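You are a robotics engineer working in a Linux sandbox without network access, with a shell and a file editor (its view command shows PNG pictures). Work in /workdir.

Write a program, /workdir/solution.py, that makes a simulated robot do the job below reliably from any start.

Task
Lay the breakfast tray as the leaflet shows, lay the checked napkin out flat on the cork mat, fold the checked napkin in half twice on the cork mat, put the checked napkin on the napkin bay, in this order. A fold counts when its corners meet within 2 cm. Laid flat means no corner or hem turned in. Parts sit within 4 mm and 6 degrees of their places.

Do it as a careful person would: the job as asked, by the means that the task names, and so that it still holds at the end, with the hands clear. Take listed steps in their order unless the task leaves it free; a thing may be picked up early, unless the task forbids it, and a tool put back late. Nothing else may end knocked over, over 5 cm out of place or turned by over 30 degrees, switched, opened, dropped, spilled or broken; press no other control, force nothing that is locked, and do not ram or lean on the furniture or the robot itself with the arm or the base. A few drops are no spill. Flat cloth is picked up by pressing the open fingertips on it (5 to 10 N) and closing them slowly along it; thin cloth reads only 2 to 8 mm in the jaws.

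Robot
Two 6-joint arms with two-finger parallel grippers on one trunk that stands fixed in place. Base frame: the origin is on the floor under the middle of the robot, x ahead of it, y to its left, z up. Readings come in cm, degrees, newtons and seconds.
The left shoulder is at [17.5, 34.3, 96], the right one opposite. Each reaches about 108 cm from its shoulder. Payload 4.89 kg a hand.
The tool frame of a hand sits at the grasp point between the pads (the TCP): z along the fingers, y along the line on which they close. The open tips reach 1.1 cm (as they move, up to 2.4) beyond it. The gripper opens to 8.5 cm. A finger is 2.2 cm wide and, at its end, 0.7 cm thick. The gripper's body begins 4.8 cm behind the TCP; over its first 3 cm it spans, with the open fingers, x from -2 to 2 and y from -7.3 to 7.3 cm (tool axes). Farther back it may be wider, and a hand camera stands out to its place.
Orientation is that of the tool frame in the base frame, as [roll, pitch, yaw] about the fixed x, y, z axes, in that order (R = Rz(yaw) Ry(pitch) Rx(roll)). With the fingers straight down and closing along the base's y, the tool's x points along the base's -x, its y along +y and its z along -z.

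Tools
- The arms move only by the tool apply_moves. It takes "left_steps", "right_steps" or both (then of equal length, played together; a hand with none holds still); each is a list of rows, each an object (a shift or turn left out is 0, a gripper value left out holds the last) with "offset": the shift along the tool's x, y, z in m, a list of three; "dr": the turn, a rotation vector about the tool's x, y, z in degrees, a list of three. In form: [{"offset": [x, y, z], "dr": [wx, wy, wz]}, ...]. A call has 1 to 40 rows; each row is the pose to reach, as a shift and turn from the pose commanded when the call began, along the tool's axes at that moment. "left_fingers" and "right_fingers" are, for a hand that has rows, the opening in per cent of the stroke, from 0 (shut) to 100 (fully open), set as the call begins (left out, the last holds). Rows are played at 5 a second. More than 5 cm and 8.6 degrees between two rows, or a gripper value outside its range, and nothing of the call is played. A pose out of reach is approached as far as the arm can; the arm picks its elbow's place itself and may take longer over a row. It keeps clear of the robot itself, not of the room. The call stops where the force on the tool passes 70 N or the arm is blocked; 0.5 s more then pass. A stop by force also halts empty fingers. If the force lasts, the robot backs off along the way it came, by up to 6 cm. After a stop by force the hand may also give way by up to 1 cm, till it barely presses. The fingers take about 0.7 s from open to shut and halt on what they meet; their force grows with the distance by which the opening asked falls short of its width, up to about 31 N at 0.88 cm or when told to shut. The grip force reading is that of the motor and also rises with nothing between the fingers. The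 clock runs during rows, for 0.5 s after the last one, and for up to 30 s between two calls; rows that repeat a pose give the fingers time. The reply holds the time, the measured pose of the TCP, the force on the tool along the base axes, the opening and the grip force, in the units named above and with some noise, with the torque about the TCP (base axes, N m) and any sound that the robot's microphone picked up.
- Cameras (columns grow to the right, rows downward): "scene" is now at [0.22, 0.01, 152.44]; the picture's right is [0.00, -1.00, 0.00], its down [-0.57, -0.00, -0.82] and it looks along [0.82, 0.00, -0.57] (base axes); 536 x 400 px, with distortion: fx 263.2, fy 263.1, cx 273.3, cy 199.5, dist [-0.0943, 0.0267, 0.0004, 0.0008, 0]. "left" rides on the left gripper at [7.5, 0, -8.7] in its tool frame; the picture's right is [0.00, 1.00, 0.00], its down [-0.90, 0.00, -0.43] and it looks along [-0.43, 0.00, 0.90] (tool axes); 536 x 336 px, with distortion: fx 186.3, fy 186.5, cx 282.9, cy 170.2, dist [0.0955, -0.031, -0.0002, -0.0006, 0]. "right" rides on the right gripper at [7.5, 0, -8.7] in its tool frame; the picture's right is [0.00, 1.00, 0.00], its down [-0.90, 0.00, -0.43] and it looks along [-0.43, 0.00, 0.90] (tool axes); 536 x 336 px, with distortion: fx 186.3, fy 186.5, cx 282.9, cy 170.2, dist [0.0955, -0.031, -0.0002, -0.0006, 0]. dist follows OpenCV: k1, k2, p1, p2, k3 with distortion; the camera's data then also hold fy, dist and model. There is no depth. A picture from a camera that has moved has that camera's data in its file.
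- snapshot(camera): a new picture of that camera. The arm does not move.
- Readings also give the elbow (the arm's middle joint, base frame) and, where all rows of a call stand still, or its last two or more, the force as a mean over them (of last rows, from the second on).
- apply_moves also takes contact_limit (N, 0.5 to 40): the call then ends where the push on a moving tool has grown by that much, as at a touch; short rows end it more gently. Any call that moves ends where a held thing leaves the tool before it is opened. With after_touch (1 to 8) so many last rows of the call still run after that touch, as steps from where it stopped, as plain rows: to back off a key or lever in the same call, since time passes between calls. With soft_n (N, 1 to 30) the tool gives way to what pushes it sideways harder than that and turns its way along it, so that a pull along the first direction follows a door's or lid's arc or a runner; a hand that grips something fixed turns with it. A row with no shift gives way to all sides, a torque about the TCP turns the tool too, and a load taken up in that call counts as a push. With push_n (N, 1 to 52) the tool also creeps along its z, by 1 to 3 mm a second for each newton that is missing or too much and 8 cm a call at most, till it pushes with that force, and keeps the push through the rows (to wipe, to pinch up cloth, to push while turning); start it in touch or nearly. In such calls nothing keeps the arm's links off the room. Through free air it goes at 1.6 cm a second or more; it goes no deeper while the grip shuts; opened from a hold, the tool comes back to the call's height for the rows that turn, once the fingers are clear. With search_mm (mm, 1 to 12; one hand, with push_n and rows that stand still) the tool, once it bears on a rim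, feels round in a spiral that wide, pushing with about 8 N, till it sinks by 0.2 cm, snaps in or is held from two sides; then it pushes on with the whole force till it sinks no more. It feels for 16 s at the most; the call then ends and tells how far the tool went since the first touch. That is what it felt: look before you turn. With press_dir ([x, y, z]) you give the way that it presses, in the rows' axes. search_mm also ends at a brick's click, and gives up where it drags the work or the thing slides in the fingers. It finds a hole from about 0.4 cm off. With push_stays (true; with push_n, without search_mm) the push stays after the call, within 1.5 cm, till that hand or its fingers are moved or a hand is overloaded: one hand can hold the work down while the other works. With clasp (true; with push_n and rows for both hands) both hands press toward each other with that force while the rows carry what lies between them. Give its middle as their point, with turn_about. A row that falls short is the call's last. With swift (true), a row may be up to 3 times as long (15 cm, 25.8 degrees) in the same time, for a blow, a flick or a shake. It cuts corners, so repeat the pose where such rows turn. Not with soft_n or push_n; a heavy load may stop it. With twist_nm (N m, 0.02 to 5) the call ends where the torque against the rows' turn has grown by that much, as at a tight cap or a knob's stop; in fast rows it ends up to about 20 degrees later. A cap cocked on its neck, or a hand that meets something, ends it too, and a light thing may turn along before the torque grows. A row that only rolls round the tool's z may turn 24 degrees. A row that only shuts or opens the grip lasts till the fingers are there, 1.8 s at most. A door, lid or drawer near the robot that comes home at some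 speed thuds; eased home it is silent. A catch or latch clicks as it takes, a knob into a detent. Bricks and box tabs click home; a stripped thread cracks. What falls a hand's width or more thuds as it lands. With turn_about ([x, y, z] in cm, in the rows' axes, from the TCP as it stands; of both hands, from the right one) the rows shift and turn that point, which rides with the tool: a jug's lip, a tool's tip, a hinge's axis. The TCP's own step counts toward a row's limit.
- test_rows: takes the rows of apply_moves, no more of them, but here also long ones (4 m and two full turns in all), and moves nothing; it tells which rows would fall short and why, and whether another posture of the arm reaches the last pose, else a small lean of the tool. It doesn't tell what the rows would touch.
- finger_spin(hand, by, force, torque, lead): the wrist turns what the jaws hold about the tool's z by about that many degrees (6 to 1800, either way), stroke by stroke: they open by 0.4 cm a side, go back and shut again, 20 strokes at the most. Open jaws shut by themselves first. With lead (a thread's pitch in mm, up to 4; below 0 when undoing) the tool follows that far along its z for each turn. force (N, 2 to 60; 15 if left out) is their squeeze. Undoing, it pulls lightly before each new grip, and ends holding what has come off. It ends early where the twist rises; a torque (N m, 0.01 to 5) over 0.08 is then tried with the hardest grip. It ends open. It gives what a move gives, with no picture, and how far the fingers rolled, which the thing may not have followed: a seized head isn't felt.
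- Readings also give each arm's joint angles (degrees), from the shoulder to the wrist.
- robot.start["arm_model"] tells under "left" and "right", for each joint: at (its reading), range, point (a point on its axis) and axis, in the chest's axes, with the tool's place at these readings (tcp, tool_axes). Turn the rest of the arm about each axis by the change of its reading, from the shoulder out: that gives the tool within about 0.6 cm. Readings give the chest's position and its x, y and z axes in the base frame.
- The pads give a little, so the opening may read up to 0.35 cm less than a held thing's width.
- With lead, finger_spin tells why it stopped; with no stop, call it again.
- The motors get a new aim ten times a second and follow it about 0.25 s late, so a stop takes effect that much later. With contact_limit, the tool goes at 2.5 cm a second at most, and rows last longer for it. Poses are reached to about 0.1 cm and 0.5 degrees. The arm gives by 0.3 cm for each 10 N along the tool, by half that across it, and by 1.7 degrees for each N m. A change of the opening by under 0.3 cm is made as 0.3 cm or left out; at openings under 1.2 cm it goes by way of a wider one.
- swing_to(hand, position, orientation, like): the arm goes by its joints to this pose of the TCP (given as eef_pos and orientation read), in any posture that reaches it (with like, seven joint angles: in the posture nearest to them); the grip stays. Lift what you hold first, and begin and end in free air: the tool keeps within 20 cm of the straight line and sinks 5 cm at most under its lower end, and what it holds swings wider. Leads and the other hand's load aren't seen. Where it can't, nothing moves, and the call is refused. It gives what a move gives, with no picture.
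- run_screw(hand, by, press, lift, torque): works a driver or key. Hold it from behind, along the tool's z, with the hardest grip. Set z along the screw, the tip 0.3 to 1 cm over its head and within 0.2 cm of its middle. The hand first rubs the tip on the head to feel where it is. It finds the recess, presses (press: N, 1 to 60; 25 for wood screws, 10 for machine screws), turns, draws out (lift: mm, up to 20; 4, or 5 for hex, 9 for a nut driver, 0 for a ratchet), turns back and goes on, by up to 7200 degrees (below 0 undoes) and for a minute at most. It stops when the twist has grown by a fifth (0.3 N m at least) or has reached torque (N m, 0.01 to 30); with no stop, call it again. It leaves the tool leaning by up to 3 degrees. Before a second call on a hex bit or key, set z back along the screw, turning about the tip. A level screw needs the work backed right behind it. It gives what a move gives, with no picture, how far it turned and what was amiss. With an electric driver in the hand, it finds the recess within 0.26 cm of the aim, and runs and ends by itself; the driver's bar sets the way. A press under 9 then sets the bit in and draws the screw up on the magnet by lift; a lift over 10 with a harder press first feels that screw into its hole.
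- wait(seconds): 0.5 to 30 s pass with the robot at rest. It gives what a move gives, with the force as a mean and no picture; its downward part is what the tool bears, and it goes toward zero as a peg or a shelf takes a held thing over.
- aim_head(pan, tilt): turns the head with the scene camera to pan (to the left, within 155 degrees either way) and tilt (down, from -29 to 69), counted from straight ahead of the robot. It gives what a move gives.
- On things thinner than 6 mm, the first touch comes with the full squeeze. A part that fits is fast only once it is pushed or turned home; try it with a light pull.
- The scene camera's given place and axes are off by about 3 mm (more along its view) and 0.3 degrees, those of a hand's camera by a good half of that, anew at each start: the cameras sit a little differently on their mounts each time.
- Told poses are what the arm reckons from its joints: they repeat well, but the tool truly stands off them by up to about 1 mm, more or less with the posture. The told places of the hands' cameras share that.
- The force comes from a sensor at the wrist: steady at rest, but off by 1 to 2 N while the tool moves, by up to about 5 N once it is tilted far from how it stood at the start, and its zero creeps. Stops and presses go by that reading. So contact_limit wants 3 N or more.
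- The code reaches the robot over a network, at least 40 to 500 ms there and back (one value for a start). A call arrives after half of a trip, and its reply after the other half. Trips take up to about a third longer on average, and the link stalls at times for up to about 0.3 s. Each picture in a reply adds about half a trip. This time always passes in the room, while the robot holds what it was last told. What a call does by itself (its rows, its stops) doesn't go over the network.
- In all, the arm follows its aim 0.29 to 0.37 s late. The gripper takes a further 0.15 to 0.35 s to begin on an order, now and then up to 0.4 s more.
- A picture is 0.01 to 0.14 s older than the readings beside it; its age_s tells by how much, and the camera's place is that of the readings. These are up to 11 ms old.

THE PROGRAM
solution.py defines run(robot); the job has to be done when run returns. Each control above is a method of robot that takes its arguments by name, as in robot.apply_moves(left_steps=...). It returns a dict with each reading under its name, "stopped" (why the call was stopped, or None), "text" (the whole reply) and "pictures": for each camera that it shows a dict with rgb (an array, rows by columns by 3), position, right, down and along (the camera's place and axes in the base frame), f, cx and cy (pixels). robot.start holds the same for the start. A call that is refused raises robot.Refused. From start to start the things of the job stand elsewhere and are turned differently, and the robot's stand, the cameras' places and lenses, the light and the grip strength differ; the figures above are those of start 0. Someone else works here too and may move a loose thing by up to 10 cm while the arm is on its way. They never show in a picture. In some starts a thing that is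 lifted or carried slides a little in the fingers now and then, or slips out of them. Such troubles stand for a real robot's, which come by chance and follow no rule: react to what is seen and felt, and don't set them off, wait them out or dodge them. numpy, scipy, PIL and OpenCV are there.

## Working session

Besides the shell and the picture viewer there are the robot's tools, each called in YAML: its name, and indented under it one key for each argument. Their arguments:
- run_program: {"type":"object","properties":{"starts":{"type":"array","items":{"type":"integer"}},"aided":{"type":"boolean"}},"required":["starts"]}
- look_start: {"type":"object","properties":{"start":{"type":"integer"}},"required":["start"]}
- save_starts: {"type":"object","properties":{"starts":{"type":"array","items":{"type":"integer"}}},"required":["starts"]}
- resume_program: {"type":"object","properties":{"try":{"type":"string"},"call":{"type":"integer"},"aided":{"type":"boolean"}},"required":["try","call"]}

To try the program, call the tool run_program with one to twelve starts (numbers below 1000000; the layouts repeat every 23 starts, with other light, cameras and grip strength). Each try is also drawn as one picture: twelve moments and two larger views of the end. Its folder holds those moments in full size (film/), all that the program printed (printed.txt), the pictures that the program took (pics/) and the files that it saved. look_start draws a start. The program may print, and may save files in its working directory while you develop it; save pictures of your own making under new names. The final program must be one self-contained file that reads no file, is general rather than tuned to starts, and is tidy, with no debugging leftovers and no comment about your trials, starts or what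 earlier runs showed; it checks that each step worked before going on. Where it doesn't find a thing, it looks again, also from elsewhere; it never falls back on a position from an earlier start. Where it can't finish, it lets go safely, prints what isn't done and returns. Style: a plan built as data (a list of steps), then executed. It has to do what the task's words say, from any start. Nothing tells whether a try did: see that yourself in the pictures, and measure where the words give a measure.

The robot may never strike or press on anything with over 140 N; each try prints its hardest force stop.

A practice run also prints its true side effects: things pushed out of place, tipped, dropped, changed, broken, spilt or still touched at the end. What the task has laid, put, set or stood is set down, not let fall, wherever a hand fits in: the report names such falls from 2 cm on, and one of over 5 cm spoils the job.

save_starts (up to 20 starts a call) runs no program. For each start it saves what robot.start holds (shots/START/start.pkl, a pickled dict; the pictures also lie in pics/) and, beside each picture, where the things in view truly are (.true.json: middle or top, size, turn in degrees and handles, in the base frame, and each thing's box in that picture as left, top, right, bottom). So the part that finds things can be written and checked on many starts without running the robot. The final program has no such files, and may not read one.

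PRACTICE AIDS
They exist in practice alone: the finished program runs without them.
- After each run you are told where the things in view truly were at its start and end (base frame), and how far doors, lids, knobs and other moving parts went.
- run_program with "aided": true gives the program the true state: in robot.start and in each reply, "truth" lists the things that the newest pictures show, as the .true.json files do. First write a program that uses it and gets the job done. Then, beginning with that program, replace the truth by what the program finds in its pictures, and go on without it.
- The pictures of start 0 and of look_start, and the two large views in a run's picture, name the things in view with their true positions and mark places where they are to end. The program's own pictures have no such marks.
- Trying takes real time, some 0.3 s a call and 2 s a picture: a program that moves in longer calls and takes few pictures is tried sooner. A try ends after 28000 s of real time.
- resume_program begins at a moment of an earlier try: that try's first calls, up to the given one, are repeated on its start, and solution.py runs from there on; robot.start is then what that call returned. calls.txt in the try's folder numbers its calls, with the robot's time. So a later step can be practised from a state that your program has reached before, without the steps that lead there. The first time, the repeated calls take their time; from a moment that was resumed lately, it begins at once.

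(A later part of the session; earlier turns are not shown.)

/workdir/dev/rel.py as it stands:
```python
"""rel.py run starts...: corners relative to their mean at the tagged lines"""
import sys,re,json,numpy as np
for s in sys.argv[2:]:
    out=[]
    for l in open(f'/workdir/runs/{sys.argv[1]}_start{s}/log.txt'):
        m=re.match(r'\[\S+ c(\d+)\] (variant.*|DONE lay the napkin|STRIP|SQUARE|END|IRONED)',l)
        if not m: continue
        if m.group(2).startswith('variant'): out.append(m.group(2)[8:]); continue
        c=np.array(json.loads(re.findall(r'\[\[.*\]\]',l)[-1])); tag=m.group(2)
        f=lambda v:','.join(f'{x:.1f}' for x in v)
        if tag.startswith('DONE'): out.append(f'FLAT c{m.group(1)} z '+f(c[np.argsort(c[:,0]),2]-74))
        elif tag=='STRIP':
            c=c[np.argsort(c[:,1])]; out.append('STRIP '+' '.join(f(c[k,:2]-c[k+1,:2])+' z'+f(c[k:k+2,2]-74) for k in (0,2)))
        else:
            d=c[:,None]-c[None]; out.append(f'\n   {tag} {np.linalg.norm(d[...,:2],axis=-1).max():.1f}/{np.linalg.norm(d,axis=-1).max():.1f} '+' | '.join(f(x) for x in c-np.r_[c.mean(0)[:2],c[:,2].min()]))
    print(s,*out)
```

run_program:
  starts: [259,268,261,262,263,264,265,267,269,271,274,275]
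  aided: true

```text
start 259: the program ran to its end; ended at 607 s after 295 calls; force stops 0; side effects: none; picture: runs/050_start259/film.png
truly, at the start (base frame, cm): juice glass middle [102.6, 48.8, 78.2], turned 6.0 degrees; salt shaker middle [98.3, 41.8, 77.6], turned 6.0 degrees; marmalade pot middle [92.1, 47.9, 76.6], turned 6.0 degrees; egg cup middle [82.0, 47.1, 76.3], turned 6.0 degrees; marmalade pot lid middle [87.3, 41.4, 75.8], turned 6.0 degrees; boiled egg middle [75.8, 40.4, 77.5], turned 6.0 degrees; checked napkin middle [87.2, -10.1, 75.9], its own corners [[80.8, -7.4, 74.1], [88.0, -18.9, 74.3], [84.6, -14.7, 78.1], [81.0, 1.2, 74.1]], 20% lying open; napkin bay top [81.6, 22.5, 74.6], turned -90.0 degrees
truly, at the end (base frame, cm): juice glass middle [104.4, 27.2, 78.4], turned -7.0 degrees; salt shaker middle [104.7, 17.2, 77.8], turned -6.0 degrees; marmalade pot middle [96.1, 17.4, 76.8], turned -14.0 degrees; egg cup middle [95.6, 27.4, 76.5], turned 3.0 degrees; marmalade pot lid middle [96.2, 17.5, 79.8], turned -9.0 degrees; boiled egg middle [95.6, 27.4, 79.9], turned -2.0 degrees; checked napkin middle [81.0, 22.8, 74.9], its own corners [[73.5, 30.3, 74.7], [74.7, 30.0, 75.0], [74.5, 30.3, 74.9], [73.8, 30.3, 75.4]], 26% lying open; cork mat top [90.0, -12.0, 74.0], turned -90.0 degrees; napkin bay top [81.6, 22.5, 74.6], turned -90.0 degrees
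lay the egg cup on the tray: the egg cup does not sit in its place
The job is done.

start 268: the program ran to its end; ended at 495 s after 248 calls; force stops 0; side effects: none; picture: runs/050_start268/film.png
truly, at the start (base frame, cm): juice glass middle [103.3, 46.8, 78.2], turned -6.0 degrees; salt shaker middle [97.7, 40.8, 77.6], turned -6.0 degrees; marmalade pot middle [92.9, 48.1, 76.6], turned -6.0 degrees; egg cup middle [86.2, 50.8, 76.3], turned -64.0 degrees; marmalade pot lid middle [86.8, 42.7, 75.8], turned -6.0 degrees; boiled egg middle [75.4, 44.1, 77.5], turned -6.0 degrees; checked napkin middle [84.9, -15.3, 75.9], its own corners [[78.8, -13.3, 74.1], [86.0, -24.9, 74.3], [79.8, -18.8, 78.5], [82.1, -2.4, 74.1]], 19% lying open; cork mat top [90.0, -12.0, 74.0], turned -90.0 degrees; napkin bay top [81.6, 22.5, 74.6], turned -90.0 degrees; crockery tray middle [89.6, 45.7, 75.0], turned -96.0 degrees; breakfast tray middle [90.0, 22.5, 74.9], turned -90.0 degrees
truly, at the end (base frame, cm): juice glass middle [104.2, 27.3, 78.4], turned -17.0 degrees; salt shaker middle [104.5, 17.4, 77.8], turned -19.0 degrees; marmalade pot middle [96.1, 17.5, 76.8], turned -25.0 degrees; egg cup middle [95.7, 27.6, 76.5], turned -70.0 degrees; marmalade pot lid middle [96.1, 17.6, 79.8], turned -22.0 degrees; boiled egg middle [95.7, 27.5, 79.9], turned -16.0 degrees; checked napkin middle [80.9, 23.2, 74.9], its own corners [[73.5, 30.9, 75.1], [74.0, 31.0, 75.1], [73.8, 30.5, 74.7], [74.6, 30.4, 76.1]], 26% lying open; cork mat top [90.0, -12.0, 74.0], turned -90.0 degrees; napkin bay top [81.6, 22.5, 74.6], turned -90.0 degrees
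The job is done.

start 261: the program ran to its end; ended at 647 s after 285 calls; force stops 0; side effects: none; picture: runs/050_start261/film.png
truly, at the start (base frame, cm): juice glass middle [98.4, 44.1, 78.2], turned -2.0 degrees; salt shaker middle [93.2, 37.8, 77.6], turned -2.0 degrees; marmalade pot middle [87.9, 44.7, 76.6], turned -2.0 degrees; egg cup middle [77.7, 45.3, 76.3], turned -2.0 degrees; marmalade pot lid middle [77.6, 38.3, 75.8], turned -101.0 degrees; boiled egg middle [70.8, 39.5, 77.5], turned -2.0 degrees; checked napkin middle [91.2, -9.9, 76.0], its own corners [[84.8, -6.7, 74.1], [91.5, -18.5, 74.2], [102.7, -15.4, 74.1], [87.1, 2.2, 74.1]], 26% lying open; cork mat top [85.0, -12.0, 74.0], turned -90.0 degrees; napkin bay top [76.6, 22.5, 74.6], turned -90.0 degrees; breakfast tray middle [85.0, 22.5, 74.9], turned -90.0 degrees; crockery tray middle [84.8, 42.1, 75.0], turned -92.0 degrees
truly, at the end (base frame, cm): juice glass middle [99.3, 27.3, 78.4], turned -13.0 degrees; salt shaker middle [99.5, 17.3, 77.8], turned -24.0 degrees; marmalade pot middle [91.1, 17.5, 76.8], turned -20.0 degrees; egg cup middle [90.7, 27.5, 76.5], turned -64.0 degrees; marmalade pot lid middle [91.1, 17.5, 79.8], turned -114.0 degrees; boiled egg middle [90.7, 27.6, 79.9], turned -9.0 degrees; checked napkin middle [76.2, 22.7, 74.9], its own corners [[68.9, 30.4, 75.3], [69.1, 30.5, 75.3], [69.0, 30.3, 74.8], [70.0, 30.4, 75.2]], 26% lying open; cork mat top [85.0, -12.0, 74.0], turned -90.0 degrees; napkin bay top [76.6, 22.5, 74.6], turned -90.0 degrees
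The job is done.

start 262: the program ran to its end; ended at 898 s after 437 calls; force stops 0; side effects: none; picture: runs/050_start262/film.png
truly, at the start (base frame, cm): juice glass middle [97.6, 51.4, 78.2], turned -13.0 degrees; salt shaker middle [91.2, 46.2, 77.6], turned -13.0 degrees; marmalade pot middle [87.4, 54.0, 76.6], turned -13.0 degrees; egg cup middle [79.3, 56.4, 76.3], turned -4.0 degrees; marmalade pot lid middle [80.7, 49.5, 75.8], turned -13.0 degrees; boiled egg middle [69.6, 52.4, 77.5], turned -13.0 degrees; checked napkin middle [83.7, 0.1, 76.0], its own corners [[78.2, 2.0, 74.1], [83.0, -9.4, 74.3], [80.9, -2.1, 79.2], [81.6, 12.4, 74.1]], 18% lying open; cork mat top [85.0, -7.0, 74.0], turned -90.0 degrees; napkin bay top [76.6, 27.5, 74.6], turned -90.0 degrees
truly, at the end (base frame, cm): juice glass middle [99.4, 32.2, 78.4], turned -29.0 degrees; salt shaker middle [99.6, 22.3, 77.8], turned -28.0 degrees; marmalade pot middle [91.0, 22.5, 76.8], turned -35.0 degrees; egg cup middle [90.7, 32.5, 76.5], turned -46.0 degrees; marmalade pot lid middle [91.1, 22.5, 79.8], turned -31.0 degrees; boiled egg middle [90.7, 32.5, 79.9], turned -29.0 degrees; checked napkin middle [76.1, 28.5, 74.9], its own corners [[68.7, 35.5, 74.9], [69.9, 36.7, 76.1], [69.4, 37.2, 74.7], [69.6, 35.6, 74.9]], 27% lying open; cork mat top [85.0, -7.0, 74.0], turned -90.0 degrees; napkin bay top [76.6, 27.5, 74.6], turned -90.0 degrees
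lay the juice glass on the tray: the juice glass does not sit in its place
lay the egg cup on the tray: the egg cup is not between the fingers
lay the egg cup on the tray: the egg cup does not sit in its place
lay the egg cup on the tray: the egg cup does not sit in its place
lay the egg cup on the tray: the egg cup does not sit in its place
lay the egg cup on the tray: the egg cup does not sit in its place
The job is done.

start 263: the program ran to its end; ended at 666 s after 314 calls; force stops 0; side effects: none; picture: runs/050_start263/film.png
truly, at the start (base frame, cm): juice glass middle [97.9, 51.8, 78.2], turned -2.0 degrees; salt shaker middle [92.7, 45.5, 77.6], turned -2.0 degrees; marmalade pot middle [87.4, 52.3, 76.6], turned -2.0 degrees; egg cup middle [79.7, 54.7, 76.3], turned -128.0 degrees; marmalade pot lid middle [81.7, 46.6, 75.8], turned -2.0 degrees; boiled egg middle [70.2, 47.2, 77.5], turned -2.0 degrees; checked napkin middle [81.5, -1.9, 76.1], its own corners [[76.6, 2.0, 74.1], [81.9, -10.4, 74.2], [79.0, -3.0, 79.6], [78.6, 9.5, 74.1]], 17% lying open; cork mat top [85.0, -7.0, 74.0], turned -90.0 degrees; napkin bay top [76.6, 27.5, 74.6], turned -90.0 degrees
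truly, at the end (base frame, cm): juice glass middle [99.3, 32.2, 78.4], turned -13.0 degrees; salt shaker middle [99.6, 22.2, 77.8], turned -16.0 degrees; marmalade pot middle [91.0, 22.5, 76.8], turned -22.0 degrees; egg cup middle [90.7, 32.5, 76.5], turned -144.0 degrees; marmalade pot lid middle [91.0, 22.4, 79.8], turned -18.0 degrees; boiled egg middle [90.7, 32.5, 79.9], turned -13.0 degrees; checked napkin middle [76.2, 28.1, 74.9], its own corners [[69.0, 35.2, 75.2], [69.7, 35.3, 75.4], [69.2, 36.3, 74.7], [69.2, 36.5, 74.9]], 26% lying open; cork mat top [85.0, -7.0, 74.0], turned -90.0 degrees; napkin bay top [76.6, 27.5, 74.6], turned -90.0 degrees
The job is done.

start 264: the program ran to its end; ended at 536 s after 255 calls; force stops 0; side effects: none; picture: runs/050_start264/film.png
truly, at the start (base frame, cm): juice glass middle [97.5, 46.0, 78.2], turned 0.0 degrees; salt shaker middle [92.5, 39.5, 77.6], turned 0.0 degrees; marmalade pot middle [87.0, 46.2, 76.6], turned 0.0 degrees; egg cup middle [76.8, 46.5, 76.3], turned 0.0 degrees; marmalade pot lid middle [84.6, 39.7, 75.8], turned -177.0 degrees; boiled egg middle [70.0, 40.5, 77.5], turned 0.0 degrees; checked napkin middle [89.7, -10.0, 76.1], its own corners [[84.1, -10.3, 74.1], [93.7, -17.2, 74.3], [87.4, -14.0, 78.7], [81.4, -1.3, 74.1]], 17% lying open; cork mat top [85.0, -12.0, 74.0], turned -90.0 degrees; napkin bay top [76.6, 22.5, 74.6], turned -90.0 degrees
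truly, at the end (base frame, cm): juice glass middle [99.2, 27.3, 78.4], turned -12.0 degrees; salt shaker middle [99.6, 17.3, 77.8], turned -14.0 degrees; marmalade pot middle [91.1, 17.4, 76.8], turned -49.0 degrees; egg cup middle [90.6, 27.5, 76.5], turned -14.0 degrees; marmalade pot lid middle [91.1, 17.4, 79.8], turned 169.0 degrees; boiled egg middle [90.6, 27.5, 79.9], turned -9.0 degrees; checked napkin middle [75.8, 23.1, 75.0], its own corners [[68.7, 31.0, 74.7], [69.1, 30.1, 75.2], [68.7, 30.3, 75.2], [69.2, 31.0, 74.8]], 26% lying open; cork mat top [85.0, -12.0, 74.0], turned -90.0 degrees; napkin bay top [76.6, 22.5, 74.6], turned -90.0 degrees
The job is done.

start 265: the program ran to its end; ended at 583 s after 292 calls; force stops 0; side effects: none; picture: runs/050_start265/film.png
truly, at the start (base frame, cm): juice glass middle [98.3, 46.6, 78.2], turned -2.0 degrees; salt shaker middle [93.0, 40.4, 77.6], turned -2.0 degrees; marmalade pot middle [87.8, 47.3, 76.6], turned -2.0 degrees; egg cup middle [77.7, 48.0, 76.3], turned -2.0 degrees; marmalade pot lid middle [82.1, 41.6, 75.8], turned -2.0 degrees; boiled egg middle [70.6, 42.3, 77.5], turned -2.0 degrees; checked napkin middle [85.2, -8.5, 76.1], its own corners [[79.6, -5.0, 74.1], [85.5, -16.5, 74.1], [85.2, -8.3, 79.8], [81.5, 2.7, 74.1]], 18% lying open; cork mat top [85.0, -12.0, 74.0], turned -90.0 degrees; napkin bay top [76.6, 22.5, 74.6], turned -90.0 degrees
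truly, at the end (base frame, cm): juice glass middle [99.3, 27.4, 78.4], turned -14.0 degrees; salt shaker middle [99.6, 17.4, 77.8], turned -16.0 degrees; marmalade pot middle [91.0, 17.6, 76.8], turned -22.0 degrees; egg cup middle [90.7, 27.6, 76.5], turned -8.0 degrees; marmalade pot lid middle [91.0, 17.6, 79.8], turned -19.0 degrees; boiled egg middle [90.7, 27.6, 79.9], turned -13.0 degrees; checked napkin middle [76.0, 22.7, 74.9], its own corners [[69.2, 31.0, 75.3], [69.4, 30.5, 75.3], [69.4, 30.3, 75.6], [69.6, 30.9, 74.9]], 26% lying open; cork mat top [85.0, -12.0, 74.0], turned -90.0 degrees; napkin bay top [76.6, 22.5, 74.6], turned -90.0 degrees
The job is done.

start 267: the program ran to its end; ended at 901 s after 424 calls; force stops 0; side effects: none; picture: runs/050_start267/film.png
truly, at the start (base frame, cm): juice glass middle [97.5, 51.4, 78.2], turned -3.0 degrees; salt shaker middle [92.1, 45.2, 77.6], turned -3.0 degrees; marmalade pot middle [87.0, 52.2, 76.6], turned -3.0 degrees; egg cup middle [76.8, 53.0, 76.3], turned -3.0 degrees; marmalade pot lid middle [79.2, 46.3, 75.8], turned -17.0 degrees; boiled egg middle [69.7, 47.4, 77.5], turned -3.0 degrees; checked napkin middle [80.5, -8.6, 75.9], its own corners [[73.4, -9.7, 74.1], [84.7, -15.5, 74.2], [92.5, -10.3, 74.1], [70.7, -0.6, 74.1]], 26% lying open; cork mat top [85.0, -7.0, 74.0], turned -90.0 degrees; napkin bay top [76.6, 27.5, 74.6], turned -90.0 degrees
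truly, at the end (base frame, cm): juice glass middle [99.3, 32.3, 78.4], turned -15.0 degrees; salt shaker middle [99.7, 22.3, 77.8], turned -17.0 degrees; marmalade pot middle [91.0, 22.5, 76.8], turned -24.0 degrees; egg cup middle [90.7, 32.5, 76.5], turned -79.0 degrees; marmalade pot lid middle [91.1, 22.6, 79.8], turned -32.0 degrees; boiled egg middle [90.7, 32.5, 79.9], turned -14.0 degrees; checked napkin middle [86.5, -6.0, 74.2], its own corners [[71.0, 9.8, 74.1], [71.2, -20.7, 74.1], [101.9, -21.6, 74.3], [101.8, 8.4, 74.4]], 97% lying open; cork mat top [85.0, -7.0, 74.0], turned -90.0 degrees; breakfast leaflet middle [120.8, 18.5, 87.3], turned -104.0 degrees; breakfast tray middle [85.0, 27.5, 74.9], turned -90.0 degrees; crank tray middle [99.0, -7.5, 50.6], turned -90.0 degrees
lay the napkin out flat: the napkin does not come to lie flat
cut

start 269: the program ran to its end; ended at 546 s after 259 calls; force stops 0; side effects: none; picture: runs/050_start269/film.png
truly, at the start (base frame, cm): juice glass middle [98.8, 53.7, 78.2], turned -3.0 degrees; salt shaker middle [93.5, 47.5, 77.6], turned -3.0 degrees; marmalade pot middle [88.4, 54.4, 76.6], turned -3.0 degrees; egg cup middle [78.2, 55.3, 76.3], turned -3.0 degrees; marmalade pot lid middle [78.3, 47.7, 75.9], turned -46.0 degrees; boiled egg middle [71.1, 49.6, 77.5], turned -3.0 degrees; checked napkin middle [87.3, -9.0, 76.0], its own corners [[81.8, -8.3, 74.1], [92.4, -15.2, 74.4], [85.8, -11.3, 77.8], [79.1, -0.2, 74.1]], 17% lying open; cork mat top [85.0, -7.0, 74.0], turned -90.0 degrees; napkin bay top [76.6, 27.5, 74.6], turned -90.0 degrees
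truly, at the end (base frame, cm): juice glass middle [99.3, 32.3, 78.4], turned -16.0 degrees; salt shaker middle [99.6, 22.2, 77.8], turned -19.0 degrees; marmalade pot middle [91.0, 22.3, 76.8], turned -25.0 degrees; egg cup middle [90.7, 32.5, 76.5], turned -50.0 degrees; marmalade pot lid middle [91.0, 22.4, 79.8], turned -64.0 degrees; boiled egg middle [90.7, 32.5, 79.9], turned -16.0 degrees; checked napkin middle [76.1, 28.1, 74.9], its own corners [[68.8, 35.3, 74.8], [70.0, 37.2, 75.6], [69.3, 36.9, 74.7], [69.8, 34.9, 75.8]], 27% lying open; cork mat top [85.0, -7.0, 74.0], turned -90.0 degrees; napkin bay top [76.6, 27.5, 74.6], turned -90.0 degrees
The job is done.

start 271: the program ran to its end; ended at 646 s after 305 calls; force stops 0; side effects: none; picture: runs/050_start271/film.png
truly, at the start (base frame, cm): juice glass middle [98.9, 60.7, 78.2], turned 2.0 degrees; salt shaker middle [94.2, 54.0, 77.6], turned 2.0 degrees; marmalade pot middle [88.4, 60.4, 76.6], turned 2.0 degrees; egg cup middle [78.2, 60.3, 76.3], turned 2.0 degrees; marmalade pot lid middle [83.2, 54.3, 75.8], turned 2.0 degrees; boiled egg middle [71.7, 54.0, 77.5], turned 2.0 degrees; checked napkin middle [82.7, 4.1, 75.8], its own corners [[78.1, 8.1, 74.3], [84.1, -4.2, 74.3], [79.5, 1.4, 78.1], [77.2, 15.2, 74.1]], 19% lying open; napkin bay top [76.6, 37.5, 74.6], turned -90.0 degrees
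truly, at the end (base frame, cm): juice glass middle [99.2, 42.3, 78.4], turned -27.0 degrees; salt shaker middle [99.6, 32.3, 77.8], turned -11.0 degrees; marmalade pot middle [91.1, 32.4, 76.8], turned -17.0 degrees; egg cup middle [90.8, 42.5, 76.5], turned -2.0 degrees; marmalade pot lid middle [91.2, 32.4, 79.8], turned -13.0 degrees; boiled egg middle [90.8, 42.5, 79.6], turned -8.0 degrees; checked napkin middle [76.1, 38.0, 74.9], its own corners [[69.1, 45.8, 75.2], [69.2, 46.0, 75.2], [69.2, 46.1, 74.7], [69.2, 45.6, 75.2]], 26% lying open; cork mat top [85.0, 3.0, 74.0], turned -90.0 degrees; napkin bay top [76.6, 37.5, 74.6], turned -90.0 degrees
lay the juice glass on the tray: the juice glass does not sit in its place
lay the marmalade pot lid on the tray: the marmalade pot lid is not between the fingers
The job is done.

start 274: the program ran to its end; ended at 534 s after 270 calls; force stops 0; side effects: none; picture: runs/050_start274/film.png
truly, at the start (base frame, cm): juice glass middle [98.4, 39.6, 78.2], turned 0.0 degrees; salt shaker middle [93.4, 33.1, 77.6], turned 0.0 degrees; marmalade pot middle [87.9, 39.9, 76.6], turned 0.0 degrees; egg cup middle [76.3, 42.0, 76.3], turned 79.0 degrees; marmalade pot lid middle [82.4, 34.0, 75.8], turned 0.0 degrees; boiled egg middle [70.9, 34.2, 77.5], turned 0.0 degrees; checked napkin middle [83.0, -19.9, 76.0], its own corners [[77.8, -16.4, 74.1], [83.7, -28.6, 74.3], [79.5, -22.9, 78.0], [79.0, -9.0, 74.1]], 17% lying open; cork mat top [85.0, -17.0, 74.0], turned -90.0 degrees; napkin bay top [76.6, 17.5, 74.6], turned -90.0 degrees; crockery tray middle [84.9, 37.2, 75.0], turned -90.0 degrees; breakfast tray middle [85.0, 17.5, 74.9], turned -90.0 degrees
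truly, at the end (base frame, cm): juice glass middle [99.3, 22.3, 78.4], turned -10.0 degrees; salt shaker middle [99.7, 12.4, 77.8], turned -21.0 degrees; marmalade pot middle [91.0, 12.5, 76.8], turned -18.0 degrees; egg cup middle [90.7, 22.5, 76.5], turned 64.0 degrees; marmalade pot lid middle [91.1, 12.5, 79.8], turned -13.0 degrees; boiled egg middle [90.7, 22.5, 79.9], turned -6.0 degrees; checked napkin middle [76.1, 18.3, 74.9], its own corners [[69.1, 25.7, 75.3], [69.8, 25.8, 75.6], [68.6, 26.6, 74.7], [70.0, 25.7, 74.7]], 26% lying open; cork mat top [85.0, -17.0, 74.0], turned -90.0 degrees; napkin bay top [76.6, 17.5, 74.6], turned -90.0 degrees
The job is done.

start 275: the program ran to its end; ended at 577 s after 237 calls; force stops 0; side effects: none; picture: runs/050_start275/film.png
truly, at the start (base frame, cm): juice glass middle [98.5, 58.2, 78.2], turned 4.0 degrees; salt shaker middle [94.0, 51.3, 77.6], turned 4.0 degrees; marmalade pot middle [88.0, 57.6, 76.6], turned 4.0 degrees; egg cup middle [77.8, 57.1, 76.3], turned 4.0 degrees; marmalade pot lid middle [83.0, 51.3, 75.8], turned 4.0 degrees; boiled egg middle [71.5, 50.7, 77.5], turned 4.0 degrees; checked napkin middle [83.1, 4.0, 76.0], its own corners [[77.6, 4.3, 74.1], [88.3, -3.8, 74.4], [82.1, -2.2, 78.1], [74.8, 13.9, 74.1]], 18% lying open; cork mat top [85.0, -2.0, 74.0], turned -90.0 degrees; napkin bay top [76.6, 32.5, 74.6], turned -90.0 degrees
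truly, at the end (base frame, cm): juice glass middle [99.2, 37.3, 78.4], turned -7.0 degrees; salt shaker middle [99.5, 27.3, 77.8], turned -11.0 degrees; marmalade pot middle [91.0, 27.6, 76.8], turned -17.0 degrees; egg cup middle [90.7, 37.6, 76.5], turned -1.0 degrees; marmalade pot lid middle [91.1, 27.6, 79.8], turned -13.0 degrees; boiled egg middle [90.6, 37.6, 79.9], turned -6.0 degrees; checked napkin middle [76.1, 32.9, 74.9], its own corners [[68.9, 40.4, 75.1], [68.9, 40.9, 75.2], [68.6, 40.5, 74.7], [69.6, 40.1, 75.1]], 26% lying open; cork mat top [85.0, -2.0, 74.0], turned -90.0 degrees; napkin bay top [76.6, 32.5, 74.6], turned -90.0 degrees
The job is done.
```

```bash
cd /workdir/dev; ls; wc -l *.py | tail -40; cat full.sh
```

```text
base.py
base_old.py
cloth.py
cloth_old.py
cloth_old2.py
cloth_old3.py
cloth_old4.py
dv.py
dw.py
e1.py
e10.py
e11.py
e12.py
e13.py
e14.py
e15.py
e16.py
e17.py
e18.py
e19.py
e2.py
e20.py
e21.py
e22.py
e23.py
e24.py
e25.py
e26.py
e27.py
e28.py
e29.py
e3.py
e30.py
e31.py
e32.py
e33.py
e4.py
e40.py
e5.py
e6.py
e7.py
e8.py
e9.py
ex.py
fold.py
fold_old.py
fold_old2.py
fold_old3.py
fold_old4.py
fold_old5.py
fold_old6.py
fold_old7.py
full.sh
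kin.py
lg.sh
mk.sh
pk.py
plan.py
rel.py
rel2.py
see.py
see_old.py
see_old2.py
setup.py
sheet.py
sm.sh
t1.py
t10.py
t11.py
t12.py
t12b.py
t13.py
t14.py
t15.py
t16.py
t17.py
t18.py
t2.py
t3.py
t4.py
t5.py
t6.py
t7.py
t8.py
t9.py
table.py
table_old.py
tray.py
tray_old.py
tray_old2.py
ut.py
viewrun.py
vis.py
zoom.py
   219 fold_old7.py
    19 kin.py
    11 pk.py
    62 plan.py
    16 rel.py
     9 rel2.py
   211 see.py
   143 see_old.py
   204 see_old2.py
    13 setup.py
    18 sheet.py
    14 t1.py
    14 t10.py
    20 t11.py
    44 t12.py
    45 t12b.py
    28 t13.py
     9 t14.py
    13 t15.py
    28 t16.py
    31 t17.py
    13 t18.py
     9 t2.py
    20 t3.py
    25 t4.py
    19 t5.py
     5 t6.py
    27 t7.py
    11 t8.py
    11 t9.py
    42 table.py
    18 table_old.py
   277 tray.py
   190 tray_old.py
   265 tray_old2.py
    57 ut.py
    10 viewrun.py
   195 vis.py
    15 zoom.py
  6604 total
#!/bin/bash
cd /workdir/dev; ./mk.sh base.py vis.py see.py ex.py dv.py table.py tray.py cloth.py fold.py plan.py dw.py
```

```bash
cd /workdir/dev; python3 rel.py 050 259 268 261 262 263 264 265 267 269 271 274 275
```

```text
259 FLAT c214 z 0.1,0.1,0.8,1.1 STRIP 0.1,0.0 z0.2,0.1 -0.1,-0.1 z0.1,0.7 
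   SQUARE 1.0/1.2 -0.6,0.0,0.0 | 0.4,0.1,0.7 | 0.3,0.1,0.6 | -0.0,-0.3,0.8 
   END 1.2/1.3 -0.6,0.1,0.0 | 0.6,-0.2,0.3 | 0.4,0.1,0.2 | -0.3,0.1,0.7
268 FLAT c167 z 0.1,1.4,1.3,1.2 STRIP -0.3,-0.5 z0.1,1.6 0.3,-0.2 z0.5,0.1 
   SQUARE 0.8/1.4 -0.5,0.2,0.3 | 0.2,0.4,0.5 | 0.0,-0.2,0.0 | 0.2,-0.2,1.4 
   END 1.2/1.6 -0.5,0.2,0.4 | 0.0,0.3,0.4 | -0.2,-0.2,0.0 | 0.6,-0.3,1.4
261 FLAT c206 z 0.5,0.1,1.2,0.1 STRIP -0.2,-0.9 z0.1,0.7 0.2,-0.4 z0.3,0.1 
   SQUARE 0.8/1.0 -0.4,0.1,0.8 | 0.1,0.1,0.5 | -0.2,-0.4,0.0 | 0.3,0.2,0.6 
   END 1.1/1.1 -0.3,0.0,0.5 | -0.2,0.1,0.5 | -0.2,-0.1,0.0 | 0.8,0.0,0.4
262 FLAT c358 z 0.1,0.1,1.2,0.7 STRIP 0.2,-0.6 z0.1,0.1 -1.5,-0.4 z0.1,0.3 
   SQUARE 2.5/2.6 -0.8,-0.9,0.2 | 0.9,1.0,0.9 | 0.3,0.6,0.0 | -0.3,-0.6,0.2 
   END 1.8/2.1 -0.7,-0.8,0.2 | 0.5,0.5,1.4 | 0.0,1.0,0.0 | 0.2,-0.6,0.2
263 FLAT c227 z 0.2,0.2,0.6,1.4 STRIP 0.0,-0.1 z0.7,0.6 -0.1,-0.7 z0.8,0.3 
   SQUARE 1.1/1.3 -0.3,-0.4,1.0 | -0.1,-0.4,1.0 | 0.1,0.1,0.0 | 0.2,0.6,0.3 
   END 1.3/1.4 -0.3,-0.6,0.5 | 0.4,-0.5,0.7 | -0.1,0.5,0.0 | -0.1,0.7,0.2
264 FLAT c176 z 0.1,0.1,0.4,0.4 STRIP 0.1,0.0 z0.2,0.1 0.2,-0.2 z0.7,0.9 
   SQUARE 1.2/1.4 0.1,0.1,0.0 | -0.3,-0.2,0.8 | -0.4,-0.1,0.7 | 0.7,0.3,0.0 
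   END 1.0/1.1 -0.2,0.4,0.0 | 0.2,-0.5,0.5 | -0.2,-0.3,0.5 | 0.3,0.4,0.1
265 FLAT c213 z 0.8,0.1,1.0,0.9 STRIP 0.3,-0.5 z0.9,0.1 0.7,-1.0 z0.4,0.1 
   SQUARE 0.8/1.2 0.0,0.3,0.5 | -0.2,0.0,0.5 | -0.4,-0.2,0.9 | 0.5,-0.2,0.0 
   END 0.7/0.9 -0.2,0.3,0.4 | 0.0,-0.2,0.4 | 0.0,-0.4,0.7 | 0.2,0.2,0.0
267
269 FLAT c180 z 0.1,1.1,1.0,0.4 STRIP -0.3,-0.5 z0.1,1.2 -1.8,-0.5 z0.1,0.2 
   SQUARE 2.3/2.5 -0.7,-0.7,0.0 | 0.7,1.1,0.9 | 0.1,0.6,0.1 | -0.2,-0.9,1.0 
   END 2.3/2.4 -0.7,-0.8,0.1 | 0.5,1.1,0.9 | -0.2,0.8,0.0 | 0.3,-1.2,1.1
271 FLAT c226 z 0.1,0.1,0.8,0.1 STRIP 0.1,-0.1 z0.1,0.1 0.0,0.0 z0.1,0.8 
   SQUARE 0.5/0.9 -0.2,0.0,0.6 | 0.2,0.0,0.5 | 0.2,0.0,0.0 | -0.2,0.0,0.7 
   END 0.5/0.7 -0.1,-0.1,0.5 | 0.0,0.1,0.5 | 0.0,0.2,0.0 | 0.0,-0.3,0.5
274 FLAT c189 z 0.1,0.2,0.8,0.1 STRIP 0.2,-0.3 z0.1,0.3 0.9,-1.4 z0.7,1.2 
   SQUARE 1.6/1.7 -0.5,-0.0,0.7 | -0.0,0.1,1.3 | -0.4,0.4,0.0 | 1.0,-0.3,0.0 
   END 1.7/1.7 -0.3,-0.2,0.6 | 0.4,-0.1,0.9 | -0.8,0.7,0.0 | 0.6,-0.2,0.0
275 FLAT c158 z 0.1,0.1,1.4,1.2 STRIP -0.6,-0.1 z0.1,0.2 0.1,-0.1 z0.4,0.1 
   SQUARE 0.7/0.9 -0.2,0.0,0.5 | 0.1,0.4,0.6 | -0.3,-0.1,0.0 | 0.2,-0.3,0.5 
   END 1.1/1.1 -0.1,-0.1,0.4 | -0.1,0.4,0.5 | -0.4,0.0,0.0 | 0.6,-0.4,0.4
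```

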